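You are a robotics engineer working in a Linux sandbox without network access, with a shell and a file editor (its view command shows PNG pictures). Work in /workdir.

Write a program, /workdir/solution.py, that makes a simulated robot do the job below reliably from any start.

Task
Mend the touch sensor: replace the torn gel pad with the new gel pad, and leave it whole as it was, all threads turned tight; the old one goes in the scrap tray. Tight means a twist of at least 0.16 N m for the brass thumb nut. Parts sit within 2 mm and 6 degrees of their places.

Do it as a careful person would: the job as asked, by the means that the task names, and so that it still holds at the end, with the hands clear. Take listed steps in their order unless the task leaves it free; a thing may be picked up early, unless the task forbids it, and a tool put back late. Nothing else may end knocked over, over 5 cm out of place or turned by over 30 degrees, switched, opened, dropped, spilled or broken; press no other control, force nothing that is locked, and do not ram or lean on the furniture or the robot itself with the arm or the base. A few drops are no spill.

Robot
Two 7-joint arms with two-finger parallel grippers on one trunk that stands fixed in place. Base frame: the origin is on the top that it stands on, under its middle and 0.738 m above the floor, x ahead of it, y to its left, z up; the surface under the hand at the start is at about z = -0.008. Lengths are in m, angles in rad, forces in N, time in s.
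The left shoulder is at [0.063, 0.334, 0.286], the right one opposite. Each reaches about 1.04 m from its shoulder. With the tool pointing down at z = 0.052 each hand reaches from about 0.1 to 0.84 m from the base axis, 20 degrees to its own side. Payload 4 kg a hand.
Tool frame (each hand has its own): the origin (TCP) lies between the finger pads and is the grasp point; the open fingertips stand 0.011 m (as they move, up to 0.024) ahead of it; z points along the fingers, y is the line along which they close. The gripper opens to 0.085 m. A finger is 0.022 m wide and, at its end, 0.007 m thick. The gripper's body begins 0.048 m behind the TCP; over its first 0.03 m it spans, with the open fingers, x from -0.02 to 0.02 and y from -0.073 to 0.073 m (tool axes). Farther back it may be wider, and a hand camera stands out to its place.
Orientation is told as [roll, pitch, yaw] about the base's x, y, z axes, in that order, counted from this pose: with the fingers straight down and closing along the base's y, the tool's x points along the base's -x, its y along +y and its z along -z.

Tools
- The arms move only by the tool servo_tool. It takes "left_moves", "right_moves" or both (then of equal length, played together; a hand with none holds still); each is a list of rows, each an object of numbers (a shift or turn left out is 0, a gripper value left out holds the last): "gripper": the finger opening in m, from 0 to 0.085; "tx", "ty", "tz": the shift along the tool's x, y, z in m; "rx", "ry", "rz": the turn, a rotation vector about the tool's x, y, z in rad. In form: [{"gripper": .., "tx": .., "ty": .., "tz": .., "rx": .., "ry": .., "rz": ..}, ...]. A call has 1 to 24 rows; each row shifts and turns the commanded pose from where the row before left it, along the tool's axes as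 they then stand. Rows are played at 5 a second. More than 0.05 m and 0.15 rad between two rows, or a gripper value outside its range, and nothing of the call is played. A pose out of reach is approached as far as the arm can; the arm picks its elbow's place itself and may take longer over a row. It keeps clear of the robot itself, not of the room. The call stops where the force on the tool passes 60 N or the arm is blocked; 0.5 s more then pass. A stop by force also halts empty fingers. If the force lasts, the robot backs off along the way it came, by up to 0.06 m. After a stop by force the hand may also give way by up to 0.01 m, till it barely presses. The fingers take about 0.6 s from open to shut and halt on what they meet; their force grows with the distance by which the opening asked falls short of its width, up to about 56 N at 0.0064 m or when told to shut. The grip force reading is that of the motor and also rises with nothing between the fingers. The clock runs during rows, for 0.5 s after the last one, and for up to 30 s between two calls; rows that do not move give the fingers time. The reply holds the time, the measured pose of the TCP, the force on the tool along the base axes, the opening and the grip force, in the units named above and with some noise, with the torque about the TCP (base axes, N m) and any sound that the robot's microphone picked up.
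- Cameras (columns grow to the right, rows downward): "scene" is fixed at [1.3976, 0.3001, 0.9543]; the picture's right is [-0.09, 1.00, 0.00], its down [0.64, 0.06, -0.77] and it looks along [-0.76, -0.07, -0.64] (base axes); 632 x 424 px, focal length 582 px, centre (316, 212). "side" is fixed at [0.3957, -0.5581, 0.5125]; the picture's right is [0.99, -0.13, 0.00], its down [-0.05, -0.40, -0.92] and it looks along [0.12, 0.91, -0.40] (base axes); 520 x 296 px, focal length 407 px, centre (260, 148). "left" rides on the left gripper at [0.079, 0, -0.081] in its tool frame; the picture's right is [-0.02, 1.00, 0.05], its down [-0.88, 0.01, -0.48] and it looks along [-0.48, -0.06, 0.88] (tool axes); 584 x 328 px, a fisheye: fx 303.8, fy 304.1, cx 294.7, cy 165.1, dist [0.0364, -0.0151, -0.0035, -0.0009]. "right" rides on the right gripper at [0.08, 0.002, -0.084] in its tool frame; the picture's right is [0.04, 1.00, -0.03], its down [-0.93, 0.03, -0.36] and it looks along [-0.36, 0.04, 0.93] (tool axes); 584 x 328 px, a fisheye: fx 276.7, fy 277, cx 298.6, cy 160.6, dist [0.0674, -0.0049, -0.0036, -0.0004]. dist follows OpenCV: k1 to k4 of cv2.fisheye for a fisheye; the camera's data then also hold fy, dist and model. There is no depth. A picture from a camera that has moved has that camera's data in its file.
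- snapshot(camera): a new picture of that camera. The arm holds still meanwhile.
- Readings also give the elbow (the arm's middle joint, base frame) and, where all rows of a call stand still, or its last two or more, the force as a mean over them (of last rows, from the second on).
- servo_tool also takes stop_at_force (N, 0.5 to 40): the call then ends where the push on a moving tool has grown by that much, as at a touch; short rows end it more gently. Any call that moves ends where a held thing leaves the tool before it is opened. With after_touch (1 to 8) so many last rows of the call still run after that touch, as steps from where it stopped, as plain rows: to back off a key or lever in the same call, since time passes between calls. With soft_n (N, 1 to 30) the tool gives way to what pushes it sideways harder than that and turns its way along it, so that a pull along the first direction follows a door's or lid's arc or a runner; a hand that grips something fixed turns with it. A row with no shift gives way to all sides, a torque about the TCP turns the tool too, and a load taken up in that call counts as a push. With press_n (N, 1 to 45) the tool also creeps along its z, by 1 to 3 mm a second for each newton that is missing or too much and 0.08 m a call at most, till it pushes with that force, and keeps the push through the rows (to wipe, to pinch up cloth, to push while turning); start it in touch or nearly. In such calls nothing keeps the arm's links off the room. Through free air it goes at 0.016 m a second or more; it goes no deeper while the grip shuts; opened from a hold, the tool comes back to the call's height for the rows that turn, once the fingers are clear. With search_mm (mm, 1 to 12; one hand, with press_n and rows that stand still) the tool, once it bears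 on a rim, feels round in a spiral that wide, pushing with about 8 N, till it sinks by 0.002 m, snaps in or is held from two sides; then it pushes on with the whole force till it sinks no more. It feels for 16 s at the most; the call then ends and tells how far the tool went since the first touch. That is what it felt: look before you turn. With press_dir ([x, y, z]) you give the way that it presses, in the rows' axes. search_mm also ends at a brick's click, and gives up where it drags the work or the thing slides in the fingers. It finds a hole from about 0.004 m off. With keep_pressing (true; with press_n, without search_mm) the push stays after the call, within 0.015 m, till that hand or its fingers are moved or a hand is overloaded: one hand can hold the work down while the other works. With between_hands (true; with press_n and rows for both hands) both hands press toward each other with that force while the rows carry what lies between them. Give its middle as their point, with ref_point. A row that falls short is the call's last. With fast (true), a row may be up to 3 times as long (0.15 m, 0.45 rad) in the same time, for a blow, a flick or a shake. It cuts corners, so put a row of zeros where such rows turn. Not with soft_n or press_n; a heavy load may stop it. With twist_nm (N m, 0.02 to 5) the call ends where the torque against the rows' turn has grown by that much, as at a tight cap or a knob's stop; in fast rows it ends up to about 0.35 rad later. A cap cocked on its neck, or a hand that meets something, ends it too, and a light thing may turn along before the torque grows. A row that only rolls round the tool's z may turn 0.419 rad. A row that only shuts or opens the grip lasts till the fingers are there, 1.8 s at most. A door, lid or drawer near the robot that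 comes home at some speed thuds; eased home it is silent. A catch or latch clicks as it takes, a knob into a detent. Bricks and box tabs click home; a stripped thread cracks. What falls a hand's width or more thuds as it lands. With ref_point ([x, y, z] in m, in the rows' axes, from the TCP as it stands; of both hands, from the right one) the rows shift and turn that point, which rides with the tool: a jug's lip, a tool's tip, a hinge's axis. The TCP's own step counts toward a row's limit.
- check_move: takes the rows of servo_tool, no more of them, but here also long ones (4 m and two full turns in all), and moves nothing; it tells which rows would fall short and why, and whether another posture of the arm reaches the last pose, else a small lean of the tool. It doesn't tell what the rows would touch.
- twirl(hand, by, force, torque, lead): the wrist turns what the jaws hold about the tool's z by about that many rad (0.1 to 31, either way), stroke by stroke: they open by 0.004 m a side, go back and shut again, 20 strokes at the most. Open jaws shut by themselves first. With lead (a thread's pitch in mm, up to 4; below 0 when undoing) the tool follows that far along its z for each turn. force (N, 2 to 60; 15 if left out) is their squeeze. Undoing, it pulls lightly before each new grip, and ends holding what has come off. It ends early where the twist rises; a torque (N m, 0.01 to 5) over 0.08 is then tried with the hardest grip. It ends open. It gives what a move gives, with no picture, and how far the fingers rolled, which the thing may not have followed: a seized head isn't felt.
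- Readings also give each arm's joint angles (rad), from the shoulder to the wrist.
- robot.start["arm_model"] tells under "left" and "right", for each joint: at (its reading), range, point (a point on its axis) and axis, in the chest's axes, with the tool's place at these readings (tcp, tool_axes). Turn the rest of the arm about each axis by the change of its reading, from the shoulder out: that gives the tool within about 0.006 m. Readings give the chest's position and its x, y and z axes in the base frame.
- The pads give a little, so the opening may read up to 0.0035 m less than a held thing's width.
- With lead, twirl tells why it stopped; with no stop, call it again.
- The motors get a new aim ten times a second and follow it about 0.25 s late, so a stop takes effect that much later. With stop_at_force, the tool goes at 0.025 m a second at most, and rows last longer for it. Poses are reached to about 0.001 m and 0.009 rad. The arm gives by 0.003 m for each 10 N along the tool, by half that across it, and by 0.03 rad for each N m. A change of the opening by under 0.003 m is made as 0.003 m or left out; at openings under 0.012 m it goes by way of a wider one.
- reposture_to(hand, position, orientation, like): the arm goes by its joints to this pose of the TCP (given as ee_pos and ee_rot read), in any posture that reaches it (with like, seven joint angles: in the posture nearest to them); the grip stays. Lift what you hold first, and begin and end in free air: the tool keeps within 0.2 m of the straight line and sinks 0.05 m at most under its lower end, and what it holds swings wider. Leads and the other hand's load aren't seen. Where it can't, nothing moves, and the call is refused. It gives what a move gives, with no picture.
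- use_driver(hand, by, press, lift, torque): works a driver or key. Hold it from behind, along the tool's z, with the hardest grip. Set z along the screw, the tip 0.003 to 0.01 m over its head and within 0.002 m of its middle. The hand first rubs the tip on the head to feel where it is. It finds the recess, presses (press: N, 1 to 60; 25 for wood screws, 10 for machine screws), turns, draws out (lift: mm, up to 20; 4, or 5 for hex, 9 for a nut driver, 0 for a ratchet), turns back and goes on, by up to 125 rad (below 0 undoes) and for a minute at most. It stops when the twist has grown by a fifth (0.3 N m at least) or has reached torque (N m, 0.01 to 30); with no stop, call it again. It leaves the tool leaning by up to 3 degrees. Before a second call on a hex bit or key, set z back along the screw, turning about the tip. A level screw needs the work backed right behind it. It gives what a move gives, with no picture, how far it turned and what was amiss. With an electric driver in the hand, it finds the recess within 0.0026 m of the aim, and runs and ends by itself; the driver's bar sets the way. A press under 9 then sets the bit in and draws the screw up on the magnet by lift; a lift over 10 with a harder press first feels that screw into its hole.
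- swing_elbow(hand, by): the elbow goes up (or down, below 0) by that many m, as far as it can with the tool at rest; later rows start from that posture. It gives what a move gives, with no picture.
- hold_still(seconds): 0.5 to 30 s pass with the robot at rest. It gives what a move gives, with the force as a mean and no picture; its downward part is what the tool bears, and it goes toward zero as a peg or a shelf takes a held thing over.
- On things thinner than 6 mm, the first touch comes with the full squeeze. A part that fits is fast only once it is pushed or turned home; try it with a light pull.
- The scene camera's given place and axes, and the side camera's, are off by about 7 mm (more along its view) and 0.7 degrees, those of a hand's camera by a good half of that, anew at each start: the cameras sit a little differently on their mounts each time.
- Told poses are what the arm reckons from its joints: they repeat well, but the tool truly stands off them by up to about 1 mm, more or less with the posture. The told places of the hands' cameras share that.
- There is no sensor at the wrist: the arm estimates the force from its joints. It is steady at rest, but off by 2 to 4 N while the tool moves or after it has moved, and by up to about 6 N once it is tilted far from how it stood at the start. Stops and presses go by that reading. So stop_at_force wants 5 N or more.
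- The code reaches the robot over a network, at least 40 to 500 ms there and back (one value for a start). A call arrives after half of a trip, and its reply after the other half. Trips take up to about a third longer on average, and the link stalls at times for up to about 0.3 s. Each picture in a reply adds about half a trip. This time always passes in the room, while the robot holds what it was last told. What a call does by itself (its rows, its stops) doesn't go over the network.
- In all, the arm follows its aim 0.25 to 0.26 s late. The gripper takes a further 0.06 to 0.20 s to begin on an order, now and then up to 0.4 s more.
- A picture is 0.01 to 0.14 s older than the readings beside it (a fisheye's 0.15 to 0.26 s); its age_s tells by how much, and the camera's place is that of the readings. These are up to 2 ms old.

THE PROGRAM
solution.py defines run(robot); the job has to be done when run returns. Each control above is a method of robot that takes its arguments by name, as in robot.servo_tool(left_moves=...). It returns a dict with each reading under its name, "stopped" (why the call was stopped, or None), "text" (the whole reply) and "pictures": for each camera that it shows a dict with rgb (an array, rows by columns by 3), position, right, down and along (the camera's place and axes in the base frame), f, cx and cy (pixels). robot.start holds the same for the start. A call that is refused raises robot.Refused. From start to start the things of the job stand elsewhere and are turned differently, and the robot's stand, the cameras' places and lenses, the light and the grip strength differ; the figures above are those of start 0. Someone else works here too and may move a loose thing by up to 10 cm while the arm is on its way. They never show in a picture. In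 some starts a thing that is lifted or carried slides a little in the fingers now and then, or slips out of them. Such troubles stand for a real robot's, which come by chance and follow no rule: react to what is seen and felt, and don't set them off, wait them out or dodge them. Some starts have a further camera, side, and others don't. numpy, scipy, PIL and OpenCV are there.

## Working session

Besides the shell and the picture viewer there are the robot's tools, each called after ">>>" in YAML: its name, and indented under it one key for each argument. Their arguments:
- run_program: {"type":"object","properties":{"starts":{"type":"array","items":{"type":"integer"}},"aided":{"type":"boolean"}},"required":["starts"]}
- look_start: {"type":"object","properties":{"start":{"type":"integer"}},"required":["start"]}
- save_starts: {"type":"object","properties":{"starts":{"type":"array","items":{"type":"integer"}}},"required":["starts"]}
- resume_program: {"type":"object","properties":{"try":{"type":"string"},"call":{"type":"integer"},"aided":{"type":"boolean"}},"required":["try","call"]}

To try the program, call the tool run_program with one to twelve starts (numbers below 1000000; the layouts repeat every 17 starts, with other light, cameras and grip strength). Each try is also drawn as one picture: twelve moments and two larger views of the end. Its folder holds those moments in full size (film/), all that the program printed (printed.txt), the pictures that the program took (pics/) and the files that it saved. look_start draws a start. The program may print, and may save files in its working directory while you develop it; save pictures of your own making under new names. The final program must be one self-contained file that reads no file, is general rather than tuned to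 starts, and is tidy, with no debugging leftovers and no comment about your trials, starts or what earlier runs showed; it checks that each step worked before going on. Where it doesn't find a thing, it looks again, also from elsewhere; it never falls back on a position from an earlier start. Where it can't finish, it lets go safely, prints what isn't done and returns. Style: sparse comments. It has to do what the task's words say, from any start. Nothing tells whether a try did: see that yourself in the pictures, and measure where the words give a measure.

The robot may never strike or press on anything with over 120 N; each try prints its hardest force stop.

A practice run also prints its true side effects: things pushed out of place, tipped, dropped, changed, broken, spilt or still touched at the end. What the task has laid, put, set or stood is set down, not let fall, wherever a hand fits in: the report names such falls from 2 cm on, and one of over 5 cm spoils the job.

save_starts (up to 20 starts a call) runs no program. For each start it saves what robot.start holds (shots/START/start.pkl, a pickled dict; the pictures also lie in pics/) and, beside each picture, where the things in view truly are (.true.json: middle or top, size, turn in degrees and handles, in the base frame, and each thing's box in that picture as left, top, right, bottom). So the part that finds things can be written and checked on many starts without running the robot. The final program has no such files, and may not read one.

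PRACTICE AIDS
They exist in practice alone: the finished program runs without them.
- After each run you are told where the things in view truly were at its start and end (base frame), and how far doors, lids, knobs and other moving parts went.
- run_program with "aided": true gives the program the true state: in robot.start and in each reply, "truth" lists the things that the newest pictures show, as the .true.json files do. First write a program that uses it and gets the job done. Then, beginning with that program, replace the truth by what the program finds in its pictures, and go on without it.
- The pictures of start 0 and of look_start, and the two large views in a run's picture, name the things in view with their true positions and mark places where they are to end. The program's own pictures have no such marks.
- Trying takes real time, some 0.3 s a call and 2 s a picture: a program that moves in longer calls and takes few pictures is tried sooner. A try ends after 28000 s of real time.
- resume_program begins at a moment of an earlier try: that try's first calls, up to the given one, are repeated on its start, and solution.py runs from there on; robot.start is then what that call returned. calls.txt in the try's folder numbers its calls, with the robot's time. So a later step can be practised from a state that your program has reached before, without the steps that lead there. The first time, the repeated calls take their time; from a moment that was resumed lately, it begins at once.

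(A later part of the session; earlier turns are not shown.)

View /tmp/a.png

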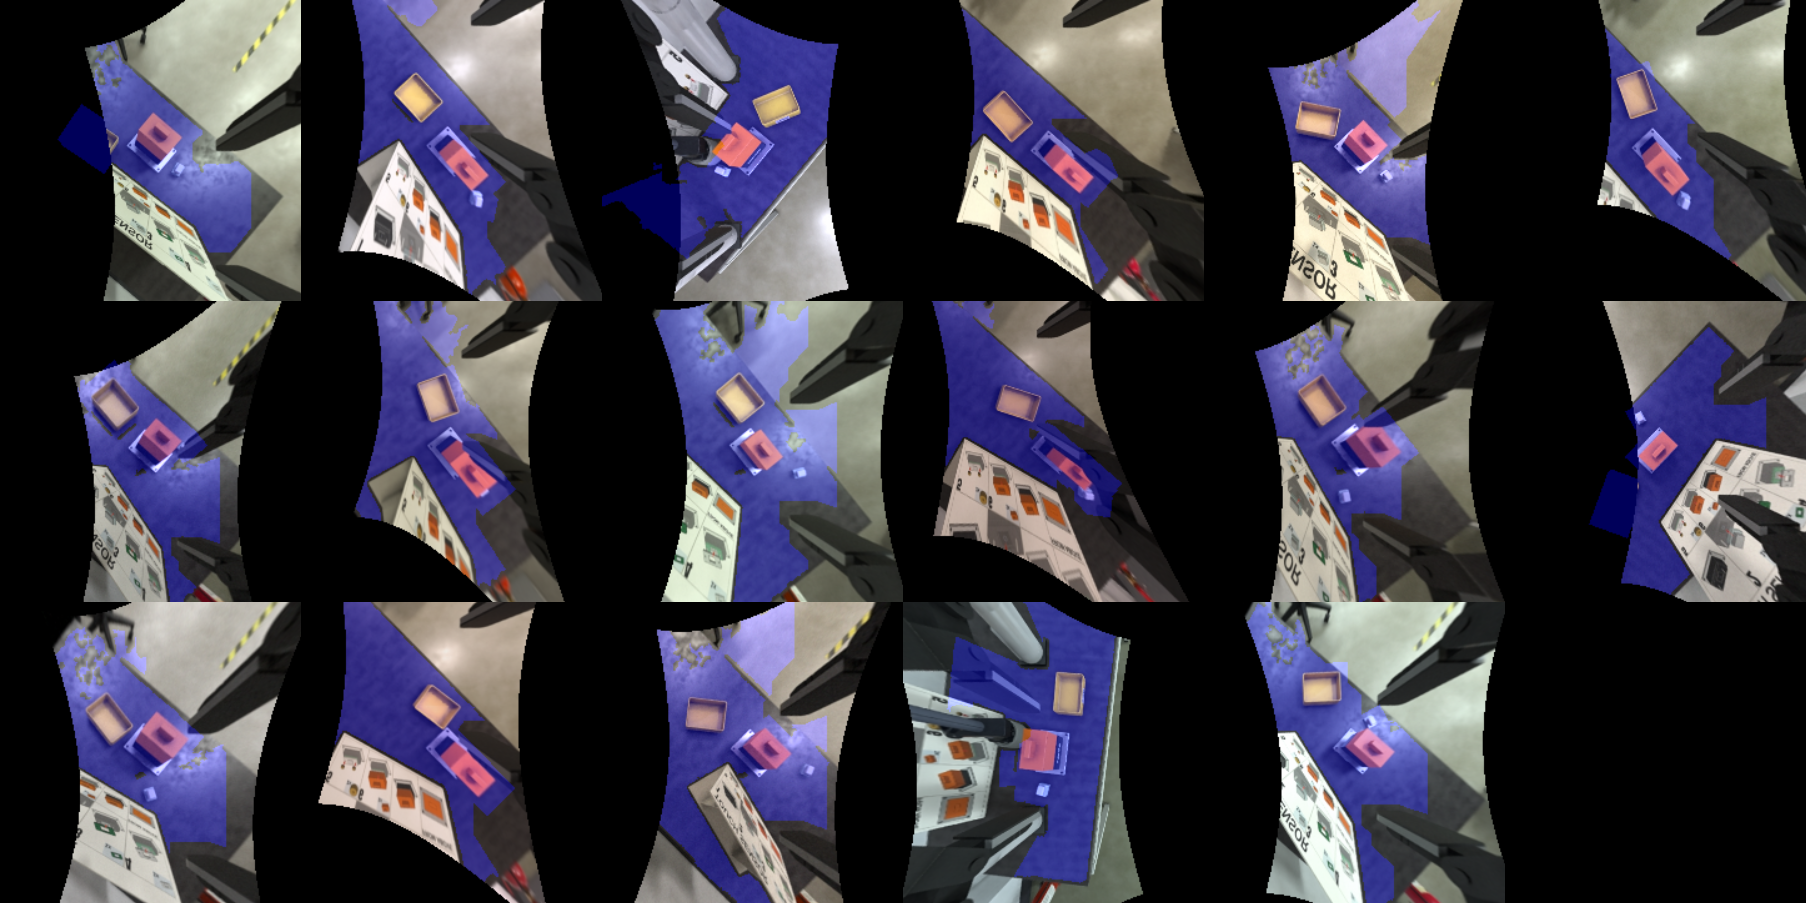

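```bash
cd /workdir; ls; ls src dev runs; wc -l src/*; cat src/a_geom.py src/b_view.py src/c_shapes.py
```

```text
dev
pics
runs
shots
solution.py
src
start0
dev:
m1.py
m2.py
mont.py
s1
t1.py
util.py
x1.py
x2.py
x3.py
x4.py
x5.py
xlib.py

runs:
002_start1
003_start1
004_start1
005_start15
005_start2
007_start1

src:
a_geom.py
b_view.py
c_shapes.py
d_fit.py
e_find.py
  122 src/a_geom.py
   72 src/b_view.py
   87 src/c_shapes.py
   98 src/d_fit.py
  161 src/e_find.py
  540 total
"""Replace the gel pad of the touch sensor."""
import itertools

import cv2
import numpy as np
from scipy import ndimage
from scipy.optimize import minimize
from scipy.spatial.transform import Rotation

MM = 0.001
UP = np.array([0.0, 0.0, 1.0])
FINGERS_DOWN = np.diag([-1.0, 1.0, -1.0, 1.0])


class Trouble(Exception):
    """A step that could not be done."""


# ---------------------------------------------------------------- geometry

def frame(position=(0, 0, 0), turn=(0, 0, 0)):
    T = np.eye(4)
    T[:3, :3] = Rotation.from_rotvec(turn).as_matrix()
    T[:3, 3] = position
    return T


def level(position, yaw=0.0):
    return frame(position, (0, 0, yaw))


def raised(T, dz):
    return frame((0, 0, dz)) @ T


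def at_height(T, z):
    return raised(T, z - T[2, 3])


def inv(T):
    return np.linalg.inv(T)


def apply(T, points):
    return np.asarray(points) @ T[:3, :3].T + T[:3, 3]


def turn_of(T):
    return Rotation.from_matrix(T[:3, :3]).as_rotvec()


def yaw_of(T):
    """Heading, read off the y axis so that it holds for a pitched tool too."""
    return np.arctan2(-T[0, 1], T[1, 1])


def tilt_of(T):
    return np.arccos(np.clip(T[2, 2], -1, 1))


def wrap(angle, period=2 * np.pi):
    return (angle + period / 2) % period - period / 2


def norm(v):
    return np.linalg.norm(v, axis=-1)


def apart(A, B):
    return norm(A[:2, 3] - B[:2, 3])


def box(half_x, half_y, z0, z1, x=0.0, y=0.0):
    return np.array([[x - half_x, y - half_y, z0], [x + half_x, y + half_y, z1]])


def corners(b):
    return np.array(list(itertools.product(*b.T)))


def lattice(b, step):
    axes = [np.linspace(lo, hi, int((hi - lo) / step) + 2) for lo, hi in b.T]
    return np.stack(np.meshgrid(*axes), -1).reshape(-1, 3)


def square_grid(centre, radius, cell):
    count = int(radius / cell)
    axis = np.arange(-count, count + 1) * cell
    return centre + np.stack(np.meshgrid(axis, axis, [0]), -1)[:, :, 0]


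def grown(solids, margin):
    return [(T, b + np.outer([-1, 1], np.ones(3) * margin)) for T, b in solids]


def crossing(starts, ends, solid):
    """The fractions of their way at which lines enter and leave a (pose, box) solid."""
    back, b = inv(solid[0]), solid[1]
    start = apply(back, starts)
    way = apply(back, ends) - start
    way[np.abs(way) < 1e-9] = 1e-9
    t0, t1 = (b[0] - start) / way, (b[1] - start) / way
    return np.maximum(np.minimum(t0, t1).max(-1), 0), np.minimum(np.maximum(t0, t1).min(-1), 1)


def behind(points, eye, solids):
    hidden, length = np.zeros(points.shape[:-1], bool), norm(points - eye)
    for solid in solids:
        enter, leave = crossing(eye, points, solid)
        hidden |= (leave - enter) * length > 0.3 * MM
    return hidden


def tops(points, solids):
    """The height of the highest solid over or under each point."""
    top, flat = np.full(points.shape[:-1], -1.0), points * [1, 1, 0]
    for solid in solids:
        enter, leave = crossing(flat + UP, flat - UP, solid)
        top = np.where(leave > enter, np.maximum(top, 1 - 2 * enter), top)
    return top


# ---------------------------------------------------------------- cameras

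def tip_reach(gap):
    """How far the fingertips stand ahead of the TCP at this opening."""
    return 0.0112 + 0.05715 * (np.sqrt(1 - (gap / 0.1143 - 0.096) ** 2) - 0.7627)


def hand_boxes(gap):
    tip, half = tip_reach(gap), gap / 2
    boxes = [box(0.022, 0.066 + gap / 10, -0.08, -0.04)]
    for side in (-1, 1):
        boxes += [box(0.012, 0.005, tip - 0.012, tip, y=side * (half + 0.0045)),
                  box(0.013, 0.009, tip - 0.036, tip - 0.012, y=side * (half + 0.0085)),
                  box(0.02, 0.021, -0.04, tip - 0.036, y=side * (half + 0.019))]
    return boxes


class View:
    """A picture with its camera. A hand camera shares its arm's mount correction."""

    def __init__(self, picture, arm=None):
        self.rgb = np.asarray(picture["rgb"], np.float32)
        self.told = frame(picture["position"])
        axes = np.column_stack([picture[k] for k in ("right", "down", "along")])
        self.told[:3, :3] = Rotation.from_matrix(axes).as_matrix()
        self.focal = np.array([picture["f"], picture.get("fy", picture["f"])])
        self.centre = np.array([picture["cx"], picture["cy"]])
        self.dist = picture["dist"] if picture.get("model") == "fisheye" else None
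        self.fix = arm.fix if arm else np.eye(4)
        self.hand = [(arm.pose, b) for b in hand_boxes(arm.gap)] if arm else []

    @property
    def pose(self):
        return self.told @ self.fix

    @property
    def eye(self):
        return self.pose[:3, 3]

    def bend(self, angle):
        return angle * np.polyval([*self.dist[::-1], 1], angle ** 2)

    def project(self, points):
        p = apply(inv(self.pose), points)
        if self.dist is None:
            gain = 1 / np.maximum(p[..., 2], 1e-3)
        else:
            r = np.hypot(p[..., 0], p[..., 1]) + 1e-12
            gain = self.bend(np.minimum(np.arctan2(r, p[..., 2]), 1.4)) / r
        return p[..., :2] * gain[..., None] * self.focal + self.centre

    def on_plane(self, pixel, z):
        xy = (np.asarray(pixel, float) - self.centre) / self.focal
        if self.dist is not None:
            angles = np.linspace(0, 1.4, 600)
            r = norm(xy)[..., None] + 1e-12
            xy = xy / r * np.tan(np.interp(r, self.bend(angles), angles))
        ray = np.concatenate([xy, np.ones_like(xy[..., :1])], -1) @ self.pose[:3, :3].T
        return self.eye + ray * (z - self.eye[2]) / np.minimum(ray[..., 2:], -1e-3)

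    def covers(self, pixels, margin=2):
        size = np.array(self.rgb.shape[1::-1])
        return ((pixels >= margin) & (pixels <= size - 1 - margin)).all(-1)

    def sees(self, points, solids=()):
        return self.covers(self.project(points)) & ~behind(points, self.eye, [*solids, *self.hand])


def sample(image, pixels):
    return ndimage.map_coordinates(image, [pixels[..., 1], pixels[..., 0]], order=1, mode="nearest")


# ---------------------------------------------------------------- part models

def rectangle(half_x, half_y, z, corner=1.0, side=1, hole=False):
    """Edge samples in mm: place, outward normal, and +1 or -1 for an upper or lower rim."""
    rows = []
    for axis, sign in itertools.product((0, 1), (-1, 1)):
        across, along = (half_x, half_y)[axis], (half_y, half_x)[axis] - corner - 1
        for t in np.linspace(-along, along, int(along / 1.8) + 2):
            place, normal = [t, t, z], [0, 0, 0]
            place[axis], normal[axis] = sign * across, -sign if hole else sign
            rows.append([*place, *normal, side])
    return rows


def circle(radius, z, x=0.0, y=0.0, side=1, hole=False):
    out = -1 if hole else 1
    angles = np.linspace(0, 2 * np.pi, 32 if radius > 6 else 12, endpoint=False)
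    return [[x + radius * c, y + radius * s, z, out * c, out * s, 0, side]
            for c, s in zip(np.cos(angles), np.sin(angles))]


def mirrored(*places):
    return [[sx * x, sy * y, z] for x, y, z in places for sx in (-1, 1) for sy in (-1, 1)]


def windowed(colour, thickness, half_x, half_y, seat):
    return dict(
        colour=colour, size=(100, 52, thickness), grip=(100, 52, thickness / 2), tips=1.3, seat=seat,
        edges=rectangle(50, 26, thickness, 4) + rectangle(half_x, half_y, thickness, hole=True)
        + circle(3.5, thickness, 40, hole=True) + circle(3.5, thickness, -40, hole=True),
        face=mirrored((44, 16, thickness), (30, 18, thickness), (30, 6, thickness), (18, 22, thickness)),
        boxes=[box(25 - half_x / 2, 26, 0, thickness, x=s * (25 + half_x / 2)) for s in (-1, 1)]
        + [box(half_x, 13 - half_y / 2, 0, thickness, y=s * (13 + half_y / 2)) for s in (-1, 1)])


# In mm at scale 1, from the middle of each part's foot. grip: length, width and middle height
# of what the fingers take; tips: height of the fingertips in the grip;
# seat: height of the foot in the whole sensor.
STUD_X, STUD_TOP = 40, 81
DRAWINGS = {
    "base": dict(
        colour="pale", size=(160, 110, 57),
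        edges=rectangle(80, 55, 8) + sum((circle(4.4, 11, x, y) for x, y, _ in mirrored((71, 46, 0))), []),
        face=mirrored((72, 25, 8), (72, 8, 8), (50, 47, 8), (20, 47, 8)),
        boxes=[box(80, 55, 0, 8), box(59.4, 35.4, 8, 47), box(56, 32, 47, 57),
               box(3, 3, 57, STUD_TOP, STUD_X), box(3, 3, 57, STUD_TOP, -STUD_X)]),
    "hood": dict(
        colour="orange", size=(118.8, 70.8, 68), grip=(50, 16, 59), tips=51.5, seat=47.5,
        edges=rectangle(58.9, 35, 49) + rectangle(59.4, 35.4, 0, side=-1),
        face=mirrored((48, 24, 49), (48, 8, 49), (30, 26, 49)),
        boxes=[box(58.9, 35, 0, 49), box(25, 8, 49, 68)]),
    "nut": dict(
        colour="brass", size=(22, 22, 15), grip=(22, 22, 7.5), tips=2, seat=74,
        edges=circle(10.85, 15) + 2 * circle(3.45, 15, hole=True),
        face=mirrored((7, 2.5, 15), (2.5, 7, 15)),
        boxes=[box(9.5, 5.5, 0, 15), box(5.5, 9.5, 0, 15)]),
    "plate": windowed("pale", 8, 18.5, 13.5, 66),
    "ring": windowed("green", 9, 22.8, 17.8, 57),
    "pad": dict(
        colour="pale", size=(44, 34, 24), grip=(44, 34, 6), tips=4.8, seat=53.5,
        edges=rectangle(22, 17, 11.7) + rectangle(22, 17, 0, side=-1),
        face=mirrored((12, 8, 24), (7, 8, 24), (2, 8, 24)),
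        boxes=[box(22, 17, 0, 11.7), box(17.5, 12.5, 11.7, 24)]),
}


class Part:
    def __init__(self, name, kind, scale=1.0, pose=None):
        self.name, self.kind, self.pose = name, kind, pose
        self.colour = DRAWINGS[kind]["colour"]
        self.seat = None
        self.resize(scale)

    def resize(self, scale):
        drawing, unit = DRAWINGS[self.kind], scale * MM
        edges = np.array(drawing["edges"], float)
        self.scale = scale
        self.points, self.normals, self.sides = edges[:, :3] * unit, edges[:, 3:6], edges[:, 6]
        self.tangents = np.cross(UP, self.normals)
        self.size, self.face, self.boxes, self.width, self.tips, self.seat_height = (
            np.array(drawing.get(key, 0)) * unit for key in ("size", "face", "boxes", "grip", "tips", "seat"))
        self.hull = np.vstack([corners(b) for b in self.boxes])

    def solids(self, pose=None):
        return [(self.pose if pose is None else pose, b) for b in self.boxes]
```

```bash
cd /workdir; cat src/d_fit.py src/e_find.py; cat dev/util.py
```

```text
# ---------------------------------------------------------------- fitting the models to pictures

def colours_at(view, pixels):
    return np.stack([sample(view.rgb[..., c], pixels) for c in range(3)], -1)


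def rim_seen(eye, part, pose):
    """The edge samples that the part itself does not hide."""
    points = apply(pose, part.points)
    to_eye = (eye - points) @ pose[:3, :3]
    wall, cap = (to_eye * part.normals).sum(1) > 0, to_eye[:, 2] * part.sides > 0
    return np.flatnonzero((wall | cap) & ~behind(points, eye, part.solids(pose)))


def outline(view, part, pose, others=()):
    """The edge samples that the view shows: their indices, pixels and normals."""
    index, R = rim_seen(view.eye, part, pose), pose[:3, :3]
    index = index[view.sees(apply(pose, part.points[index]), others)]
    points = apply(pose, part.points[index])
    pixels = view.project(points)
    along = view.project(points + part.tangents[index] @ R.T * 0.2 * MM) - pixels
    normals = np.column_stack([-along[:, 1], along[:, 0]]) / (norm(along)[:, None] + 1e-9)
    return index, pixels, normals


def match_edges(view, part, pose, reach, others=()):
    """For each visible sample, the colour step across it that lies within reach (in pixels)."""
    index, pixels, normals = outline(view, part, pose, others)
    steps = np.arange(-reach - 1.5, reach + 1.51, 0.5)
    along = normals[:, ::-1] * [1, -1]
    line = pixels[:, None] + steps[:, None] * normals[:, None]
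    profile = np.mean([colours_at(view, line + k * along[:, None]) for k in (-1, 0, 1)], 0)
    slope = norm(profile[:, 2:] - profile[:, :-2])
    before, here, after = slope[:, :-2], slope[:, 1:-1], slope[:, 2:]
    steps = steps[2:-2]
    peaks = np.where((here >= before) & (here > after) & (here > 5), here / (here + 25), 0)
    best = (np.arange(len(index)), (peaks * np.exp(-(steps / reach) ** 2)).argmax(1))
    curve = np.minimum(before[best] - 2 * here[best] + after[best], -1e-6)
    offset = steps[best[1]] + np.clip(0.25 * (before[best] - after[best]) / curve, -0.5, 0.5)
    return index, pixels + offset[:, None] * normals, normals, peaks[best]


FLAT, FREE = (0, 1, 5), (0, 1, 2, 3, 4, 5)
SCALE, MOUNT = (6,), (7, 8, 9, 10, 11, 12)


def fit(sights, pose, free=FLAT, reaches=(5, 3, 2, 2)):
    """Refine a pose on sights of (view, part, the part's place in that pose, other solids).

    SCALE and MOUNT among the free values also adjust the parts' size and the camera's mount.
    """
    free = list(free)
    spread = np.array([0.01] * 3 + [0.15] * 3 + [0.05] + [0.005] * 3 + [0.01] * 3)[free]
    fix, parts = sights[0][0].fix, {sight[1] for sight in sights}

    def placed(T, part, place):
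        return T @ frame(np.array(place) * part.scale * MM)

    for reach in reaches:
        matches = [match_edges(v, p, placed(pose, p, place), reach, o) for v, p, place, o in sights]
        strength = np.concatenate([m[3] for m in matches])
        if np.count_nonzero(strength) < 8:
            break
        old_fix = fix.copy()

        def errors(x):
            fix[:] = old_fix @ frame(x[7:10], x[10:13])
            T = pose @ frame(x[:3], x[3:6]) @ np.diag([1 + x[6]] * 3 + [1])
            return np.concatenate([
                ((v.project(apply(placed(T, p, place), p.points[index])) - found) * normals).sum(1)
                for (v, p, place, _), (index, found, normals, _) in zip(sights, matches)])

        x = np.zeros(13)
        error = errors(x)
        J = np.column_stack([(errors(1e-5 * np.eye(13)[k]) - error) / 1e-5 for k in free])
        for soft in (0.6, 0.4, 0.25, 0.25):
            weight = strength / (1 + ((error + J @ x[free]) / (soft * reach)) ** 2)
            x[free] = -np.linalg.solve((J.T * weight) @ J + np.diag(spread ** -2), (J.T * weight) @ error)
        errors(x)
        pose = pose @ frame(x[:3], x[3:6])
        if x[6]:
            for part in parts:
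                part.resize(part.scale * (1 + x[6]))
    return pose


def fit_part(views, part, pose, others=(), **options):
    return fit([(view, part, (0, 0, 0), others) for view in views], pose, **options)


def agreement(view, part, pose, others=()):
    """The share of the part's outline that lies on edges of the picture."""
    index, found, _, strength = match_edges(view, part, pose, 2, others)
    off = norm(found - view.project(apply(pose, part.points[index])))
    good = np.clip(strength / 0.35, 0, 1) * np.clip(2 - off / 0.8, 0, 1)
    return good.sum() / max(len(index), 0.2 * len(part.points))


# ---------------------------------------------------------------- finding things

def coloured(rgb, colour):
    hsv = cv2.cvtColor(np.float32(rgb).reshape(-1, 1, 3) / 255, cv2.COLOR_RGB2HSV)
    hue, saturation, value = np.moveaxis(hsv.reshape(np.shape(rgb)), -1, 0)
    if colour == "pale":
        return (saturation < 0.33) & (value > 0.28)
    low, high, least = {"orange": (10, 37, 0.55), "yellow": (39, 70, 0.55),
                        "green": (105, 178, 0.25), "brass": (25, 66, 0.3)}[colour]
    match = (hue > low) & (hue < high) & (saturation > least) & (value > 0.15)
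    return match | (value > 0.93) if colour == "brass" else match


def blobs(view, colour):
    mask = coloured(cv2.GaussianBlur(view.rgb, (0, 0), 0.8), colour).astype(np.uint8)
    mask = cv2.morphologyEx(mask, cv2.MORPH_OPEN, np.ones((3, 3)))
    contours, _ = cv2.findContours(mask, cv2.RETR_EXTERNAL, cv2.CHAIN_APPROX_NONE)
    return sorted((c for c in contours if cv2.contourArea(c) > 100), key=cv2.contourArea, reverse=True)


def hood_places(views):
    """Rough places of orange things of the hood's size, the likeliest first."""
    found = []
    for view in views:
        for blob in blobs(view, "orange"):
            place = view.on_plane(blob[:, 0].mean(0), 0.075)
            area = cv2.contourArea(blob) * (norm(place - view.eye) / view.focal[0]) ** 2
            if 0.003 < area < 0.018 and norm(place) < 1.0:
                around = place + lattice(box(0.015, 0.015, -0.01, 0.01), 0.01)
                votes = sum((coloured(colours_at(v, v.project(around)), "orange") & v.sees(around)).mean()
                            for v in views)
                found.append((votes * min(area, 0.007) ** 2, place))
    places = []
    for _, place in sorted(found, key=lambda item: -item[0]):
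        if all(norm(place - other) > 0.07 for other in places):
            places.append(place)
    return places


def footprint(view, colour, foot, top, smallest, largest):
    """Pose and size of an upright coloured box that is wholly in view, or None."""
    for blob in blobs(view, colour):
        if not view.covers(blob[:, 0]).all():
            continue
        low, high = (cv2.convexHull(np.float32(view.on_plane(blob[:, 0], z)[:, :2] / MM)) for z in (foot, top))
        area, common = cv2.intersectConvexConvex(low, high)
        if area <= 0:
            continue
        centre, sides, degrees = cv2.minAreaRect(common)
        size = np.sort(sides)[::-1] * MM
        if (size > smallest).all() and (size < largest).all() and area > 0.85 * np.prod(sides):
            yaw = np.radians(degrees + (90 if sides[0] < sides[1] else 0))
            return level((centre[0] * MM, centre[1] * MM, foot), yaw), size
    return None


def edge_field(view, grid, others):
    """Edge directions, as doubled angles, of the picture laid flat on the grid."""
    pixels = np.float32(view.project(grid))
    image = cv2.GaussianBlur(cv2.remap(view.rgb, pixels, None, cv2.INTER_LINEAR), (0, 0), 0.8)
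    gradient = cv2.Sobel(image, -1, 1, 0) / 8 + 1j * cv2.Sobel(image, -1, 0, 1) / 8
    field = (gradient ** 2).sum(-1) / ((np.abs(gradient) ** 2).sum(-1) + 80)
    coarse = view.sees(grid[::3, ::3], others)
    seen = np.kron(coarse, np.ones((3, 3)))[:len(grid), :len(grid)] * view.covers(pixels, 4)
    return np.float32(field.real * seen), np.float32(field.imag * seen)


def search(view, part, guesses, radius, others=(), keep=12):
    """Slide each guessed pose sideways to where its outline meets the most edges."""
    centre = np.mean([apply(T, part.size * UP / 2) for T in guesses], 0)
    cell = max(1.1 * norm(centre - view.eye) / view.focal[0], part.size[0] / 55)
    shifts = int(radius / cell)
    grid = square_grid(centre, radius + 1.2 * norm(part.size), cell)
    real, imaginary = edge_field(view, grid, others)
    span, found = 2 * shifts + 1, []
    for guess in guesses:
        points, R = apply(guess, part.points), guess[:3, :3]
        index = rim_seen(view.eye, part, guess)
        index = index[::max(1, len(index) // 36)]
        if len(index) < 12:
            continue
        flat, ahead = (view.eye + (p - view.eye) * (centre[2] - view.eye[2]) / (p[:, 2:] - view.eye[2])
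                       for p in (points[index], points[index] + part.tangents[index] @ R.T * MM))
        angles = 2 * np.arctan2(*(ahead - flat).T[1::-1])
        cells = np.clip(np.round((flat - grid[0, 0]) / cell).astype(int) - shifts, 0, len(grid) - span)
        score = np.zeros((span, span), np.float32)
        for (j, i, _), angle in zip(cells, np.float32(angles)):
            score += real[i:i + span, j:j + span] * np.cos(angle)
            score += imaginary[i:i + span, j:j + span] * np.sin(angle)
        for _ in range(max(2, keep // len(guesses))):
            _, peak, _, (j, i) = cv2.minMaxLoc(score)
            found.append((peak / len(index), frame(((j - shifts) * cell, (i - shifts) * cell, 0)) @ guess))
            cv2.circle(score, (j, i), 8, -99, -1)
    poses = []
    for _, pose in sorted(found, key=lambda item: -item[0]):
        if sum(apart(pose, other) < 0.01 for other in poses) < keep / 4 and looks_like(view, part, pose, others):
            poses.append(pose)
            if len(poses) == keep:
                break
    return poses


def looks_like(view, part, pose, others=()):
    points = apply(pose, part.face)
    points = points[view.sees(points, others)]
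    return len(points) > 2 and coloured(colours_at(view, view.project(points)), part.colour).mean() > 0.65


def shows_tear(view, pad):
    points = apply(pad.pose, lattice(box(10, 5, 24, 24), 1) * pad.scale * MM)
    grey = colours_at(view, view.project(points)).mean(-1)
    return np.percentile(grey, 6) < 0.65 * np.percentile(grey, 70)


def plain(view):
    """Pixels without an edge or a strong colour."""
    smooth = cv2.GaussianBlur(view.rgb, (0, 0), 1.5)
    light = np.log(smooth.mean(-1) + 30)
    slope = np.hypot(cv2.Sobel(light, -1, 1, 0), cv2.Sobel(light, -1, 0, 1)) / 8
    return (slope < 0.03) & (np.ptp(smooth, axis=-1) < 0.3 * smooth.max(-1) + 12)


class Table:
    """Where the bare table top is, as far as it is seen around the sensor."""

    CELL = 0.005

    def __init__(self, views, sensor, solids):
        self.grid = square_grid(sensor[:3, 3], 0.6, self.CELL)
        solids = grown(solids, 0.008)
        near = norm(self.grid - sensor[:3, 3]) < 0.15
        votes = np.zeros(self.grid.shape[:2])
        for view in views:
            pixels = view.project(self.grid)
            seen = view.sees(self.grid, solids + grown(view.hand, 0.004))
            grey = sample(cv2.GaussianBlur(view.rgb.mean(-1), (0, 0), 1.5), pixels)
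            usual = np.median(grey[seen & near])
            even = seen & (sample(cv2.erode(np.float32(plain(view)), np.ones((3, 3))), pixels) > 0.5)
            patches, _ = ndimage.label(even & (grey < 2.2 * usual + 20))
            seeds = np.bincount(patches[near & (grey < 1.3 * usual)], minlength=1)
            bare = np.isin(patches, 1 + np.flatnonzero(seeds[1:] > 20))
            votes += bare * 2.0 - seen
        covered = np.all([behind(self.grid, v.eye, grown(solids, 0.012)) for v in views], 0)
        self.mask = (votes > 0) | covered
        specks, _ = ndimage.label(~self.mask)
        self.mask |= np.bincount(specks.ravel())[specks] < 25
        self.inside = ndimage.distance_transform_edt(self.mask) * self.CELL
        self.outside = ndimage.distance_transform_edt(~self.mask) * self.CELL

    def read(self, layer, points):
        return sample(layer, (points - self.grid[0, 0]) / self.CELL)

    def hazard(self, points):
        """How high something may stand there: what is not bare table could rise like the leaflet."""
        depth = self.read(self.outside, points) - 0.004
        return np.where(depth > 0, np.minimum(1.6 * depth, TALLEST), -1)


TALLEST = 0.29


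import json,glob,sys,os,pickle,time
import numpy as np
from PIL import Image
np.set_printoptions(precision=4,suppress=True,linewidth=200)
for f in sorted(glob.glob('/workdir/src/*.py')): exec(compile(open(f).read(),f,'exec'))
def loadpic(f):
    p=json.load(open(f[:-4]+'.json')); p['rgb']=np.array(Image.open(f).convert('RGB')); return p
def tile(ims,n,out='/tmp/a.png'):
    h=max(i.shape[0] for i in ims); w=max(i.shape[1] for i in ims)
    W=np.zeros((h*((len(ims)+n-1)//n),w*n,3),np.uint8)
    for k,i in enumerate(ims):
        if i.ndim==2: i=np.dstack([i]*3)
        W[h*(k//n):h*(k//n)+i.shape[0],w*(k%n):w*(k%n)+i.shape[1]]=np.clip(i,0,255)
    Image.fromarray(W).save(out)
def draw(view,items,zoom=2,crop=None):
    im=cv2.resize(view.rgb.astype(np.uint8),None,fx=zoom,fy=zoom,interpolation=cv2.INTER_CUBIC); allp=[]
    for part,pose,others in items:
        i,px,n=outline(view,part,pose,others); allp.append(px)
        for p in px: cv2.circle(im,tuple(np.round(((p+0.5)*zoom-0.5)*16).astype(int)),12,(255,0,255),-1,cv2.LINE_AA,4)
    if crop:
        c=(view.project(items[0][1][:3,3])*zoom).astype(int)
        x=int(np.clip(c[0]-crop//2,0,im.shape[1]-crop)); y=int(np.clip(c[1]-crop//2,0,max(0,im.shape[0]-crop))); im=im[y:y+crop,x:x+crop]
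    return im
class FakeArm:
    def __init__(s,start,hand):
        s.fix=np.eye(4); s.gap=0.085
        T=frame(start[hand+'_ee_pos'],Rotation.from_euler('xyz',start[hand+'_ee_rot']).as_rotvec())@FINGERS_DOWN
        s.mount=inv(T)@View(start['pictures'][hand]).told
    def view(s,f,gap=0.085):
        p=loadpic(f); s.pose=View(p).told@inv(s.mount); s.gap=gap; v=View(p,s); v.tool=s.pose; return v
def truth(s):
    T={}
    for f in glob.glob(f'/workdir/shots/{s%17}/pics/*.true.json'):
        for t in json.load(open(f))['things']:
            if 'centre' in t: T[t['name']]=t
    return T
```

```bash
cd /workdir; cat dev/xlib.py; cat dev/x5.py; cat dev/t1.py; cat dev/mont.py
```

```text
import numpy as np, pickle, time, json
from scipy.spatial.transform import Rotation as Rot
T0=time.time(); LIMIT=900
R0=np.diag([-1.,1,-1])
np.set_printoptions(precision=4,suppress=True,linewidth=200)
def down(yaw): return Rot.from_euler('z',yaw).as_matrix()@R0
class Arm:
    def __init__(s,robot,hand):
        s.r=robot; s.h=hand; s.take(robot.start); s.n=0; s.watch=[]
    def take(s,d):
        if time.time()-T0>LIMIT: raise RuntimeError('out of time')
        s.d=d; s.p=np.array(d[s.h+'_ee_pos']); s.R=Rot.from_euler('xyz',d[s.h+'_ee_rot']).as_matrix()@R0
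        s.gap=d[s.h+'_finger_gap']; s.F=np.array(d[s.h+'_contact_force'])
        return d
    def show(s,tag):
        d=s.d
        extra=[l for l in d['text'].split('\n') if not l.startswith(('left_','right_','chest','t:','left joints','right joints'))]
        print(tag,'t',d['t'],s.p,d[s.h+'_ee_rot'],'F',s.F,'M',d[s.h+'_moment'],'gap',s.gap,d[s.h+'_grasp_force'],'q7',d[s.h+'_joint angles'][6],[e.replace('the force on the tool changed by as much as was asked','TOUCH').split('; the commanded')[0] for e in extra])
    def servo(s,rows,tag='',**k):
        d=s.take(s.r.servo_tool(**{s.h+'_moves':rows},**k)); s.show(tag); return d
    def go(s,p,R=None,grip=None,step=0.04,hold=0,tag='go',**k):
        p=np.array(p,float)
        if R is None: R=s.R
        for _ in range(4):
            rv=Rot.from_matrix(s.R.T@R).as_rotvec(); dp=p-s.p
            n=max(1,int(np.ceil(max(np.linalg.norm(dp)/step,np.linalg.norm(rv)/0.14))))
            rows=[]; Rc=s.R.copy()
            for i in range(min(n,24-hold)):
                t=Rc.T@dp/n
                rows.append(dict(zip(['tx','ty','tz','rx','ry','rz'],map(float,[*t,*(rv/n)]))))
                Rc=Rc@Rot.from_rotvec(rv/n).as_matrix()
            if grip is not None: rows[0]['gripper']=grip
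            d=s.servo(rows+[{'tx':0.}]*hold,tag+' '+str(p),**k)
            if n<=24-hold or d['stopped']: return d
    def grip(s,g): return s.servo([{'gripper':g},{'tx':0.},{'tx':0.}],'grip')
    def snap(s,name,cam=None):
        d=s.r.snapshot(camera=cam or s.h)
        pickle.dump(d,open(name+'.pkl','wb'))
        print('snap',name)
        for x in d.get('truth') or []:
            if any(w in x['name'] for w in s.watch): print('    ',x['name'],x.get('centre'),x['yaw'],x.get('tilt'),x.get('foot_top_z'))
        return d
def things(d):
    t=d['truth']; t=t['things'] if isinstance(t,dict) else t
    return {x['name']:x for x in t if 'centre' in x}

def tip(g):
    return 0.011+0.05715*(np.sqrt(1-(g/0.1143-0.096)**2)-0.7627)
LIMIT=1200
def run(robot):
    a=Arm(robot,'left'); a.watch=['nut']
    c=np.array([0.5543,0.3003,0]); yaw=np.radians(48.2)-np.pi; z0=-0.006
    u=np.array([np.cos(yaw),np.sin(yaw),0]); v=np.array([-u[1],u[0],0]); Z=np.array([0,0,1.])
    R=down(yaw)
    for i,(sg,q) in enumerate(((-1,[0.6632,0.3768,0]),(1,[0.708,0.3353,0]))):
        n=c+sg*0.041*u+i*0.0008*v; q=np.array(q)
        a.go(q+0.14*Z,R,grip=0.036)
        a.go(q+(z0+0.0055+0.0243)*Z,R,step=0.02,hold=1)
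        a.grip(0.0)
        a.go(q+0.125*Z,R)
        a.go(n+0.125*Z,R,hold=1)
        a.go(n+0.113*Z,R,step=0.003,hold=1); a.snap('h')
        a.go(n+0.098*Z,R,step=0.001,stop_at_force=6,tag='ON'); a.snap('on')
        for k in range(5):
            d=a.take(robot.twirl(hand='left',by=3.0 if k==0 else 31,lead=1.0,torque=0.25)); a.show('TW')
            a.snap(f'tw')
            if d['stopped']: break
        a.go(a.p,R)
        a.grip(0.0)
        for tq in ((0.15,0.25) if i==0 else (0.2,0.3,0.4,0.5,0.7)):
            a.servo([{'rz':0.02}]*20,twist_nm=tq,tag=f'TWIST{tq}')
            a.servo([{'tx':0.}]*2,tag='TWISTrest'); a.snap('t')
            a.grip(0.032); a.grip(0.0)
        a.grip(0.036)
        a.go(n+0.14*Z,R)
    a.watch=['hood']
    q=np.array([0.6642,0.2274,0])
    a.go(q+0.14*Z,R,grip=0.04); a.go(q+0.073*Z,R,step=0.02,hold=1); a.grip(0.0)
    a.go(q+0.18*Z,R); a.go(c+0.18*Z,R,hold=1); a.go(c+0.14*Z,R,step=0.004,hold=1,stop_at_force=6,tag='ON'); a.snap('h')
    a.go(c+0.117*Z,R,step=0.001,stop_at_force=6,tag='ON'); a.snap('h')
    for f in (15,30,45):
        a.servo([{'tx':0.}]*6,press_n=f,tag=f'PRESS{f}'); a.snap('h')
    a.grip(0.04); a.go(c+0.2*Z,R); a.snap('h')
    print(' '*3000)
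from util import *
errs=[]
for s in sorted(map(int,os.listdir('../shots'))):
    d=pickle.load(open(f'../shots/{s}/start.pkl','rb')); T=truth(s); r=[]
    for cams in (('scene','left','right','side'),('scene','left','right')):
        p=hood_places([View(d['pictures'][c]) for c in cams]); r.append((len(p),round(norm(p[0][:2]-T['dust hood']['centre'][:2])*1000) if p else None))
    errs.append((s,r))
print(errs)
ims=[]
for s in range(17):
  d=pickle.load(open(f'../shots/{s}/start.pkl','rb')); T=truth(s); h=T['dust hood']; z0=T['scrap tray']['foot_top_z'][0]
  S=level((*h['centre'][:2],z0),np.radians(h['yaw'])); sc=h['size'][0]/0.1188
  sol=Part('b','base',sc,S).solids()+Part('h','hood',sc,raised(S,0.0475*sc)).solids()
  for n in ('scrap tray','new gel pad'):
      t=T[n]; sol.append((level((*t['centre'][:2],z0),np.radians(t['yaw'])),box(t['size'][0]/2,t['size'][1]/2,0,t['size'][2])))
  if s in (2,15): 
      A=FakeArm(d,'left'); vs=[A.view(f) for f in sorted(glob.glob(f'../runs/005_start{s}/pics/*left.png'))[1:4]]
  else: vs=[FakeArm(d,c).view(f'../shots/{s}/pics/000_{c}.png') for c in (['right'] if s%2 else ['left'])]
  t=time.time(); tb=Table(vs,S,sol); v=vs[0]
  im=colours_at(v,v.project(tb.grid))*v.covers(v.project(tb.grid))[...,None]; im[tb.mask,2]+=90; ims.append(cv2.resize(im,None,fx=1.25,fy=1.25))
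  f=footprint(v,'yellow',z0+0.004,z0+0.026,(0.12,0.085),(0.18,0.135)); g=footprint(v,'orange',0.043,0.093,(0.095,0.055),(0.145,0.095))
  print(s,round(time.time()-t,2),f and (f[0][:2,3]-T['scrap tray']['centre'][:2],f[1]-T['scrap tray']['size'][:2]),g and (g[0][:2,3]-h['centre'][:2],g[1]-h['size'][:2],round(wrap(yaw_of(g[0])-yaw_of(S),np.pi),2)))
tile(ims,6)
A=FakeArm(pickle.load(open('../shots/1/start.pkl','rb')),'left')
for n,p in ((4,[0.5545,0.299,0.2505]),(7,[0.5539,0.301,0.1631]),(34,[0.5543,0.2997,0.1207]),(38,[0.554,0.2999,0.1207])): print(A.view(f's1/{n:03d}_left.png').tool[:3,3]-p)
import sys,glob
from PIL import Image, ImageDraw
fs=sys.argv[1:]
n=3
W=Image.new('RGB',(584*n,330*((len(fs)+n-1)//n)))
for i,f in enumerate(fs):
    im=Image.open(f).convert('RGB'); ImageDraw.Draw(im).text((3,3),f[-30:],fill=(255,0,255)); W.paste(im,(584*(i%n),330*(i//n)))
W.save('/tmp/a.png')
```

```bash
cd /workdir; ls dev/s1; python3 dev/mont.py start0/pics/000_scene.png start0/pics/000_left.png start0/pics/000_side.png dev/s1/004_left.png dev/s1/007_left.png dev/s1/029_left.png dev/s1/034_left.png dev/s1/070_left.png dev/s1/080_left.png dev/s1/105_left.png dev/s1/122_left.png dev/s1/139_left.png
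```

```text
000_left.json
000_left.png
004_left.json
004_left.png
007_left.json
007_left.png
010_left.json
010_left.png
012_left.json
012_left.png
025_left.json
025_left.png
029_left.json
029_left.png
031_left.json
031_left.png
034_left.json
034_left.png
038_left.json
038_left.png
040_left.json
040_left.png
061_left.json
061_left.png
064_left.json
064_left.png
067_left.json
067_left.png
070_left.json
070_left.png
072_left.json
072_left.png
075_left.json
075_left.png
080_left.json
080_left.png
083_left.json
083_left.png
086_left.json
086_left.png
089_left.json
089_left.png
091_left.json
091_left.png
093_left.json
093_left.png
097_left.json
097_left.png
101_left.json
101_left.png
103_left.json
103_left.png
105_left.json
105_left.png
108_left.json
108_left.png
110_left.json
110_left.png
113_left.json
113_left.png
116_left.json
116_left.png
120_left.json
120_left.png
122_left.json
122_left.png
125_left.json
125_left.png
127_left.json
127_left.png
129_left.json
129_left.png
133_left.json
133_left.png
137_left.json
137_left.png
139_left.json
139_left.png
142_left.json
142_left.png
144_left.json
144_left.png
146_left.json
146_left.png
149_left.json
149_left.png
```

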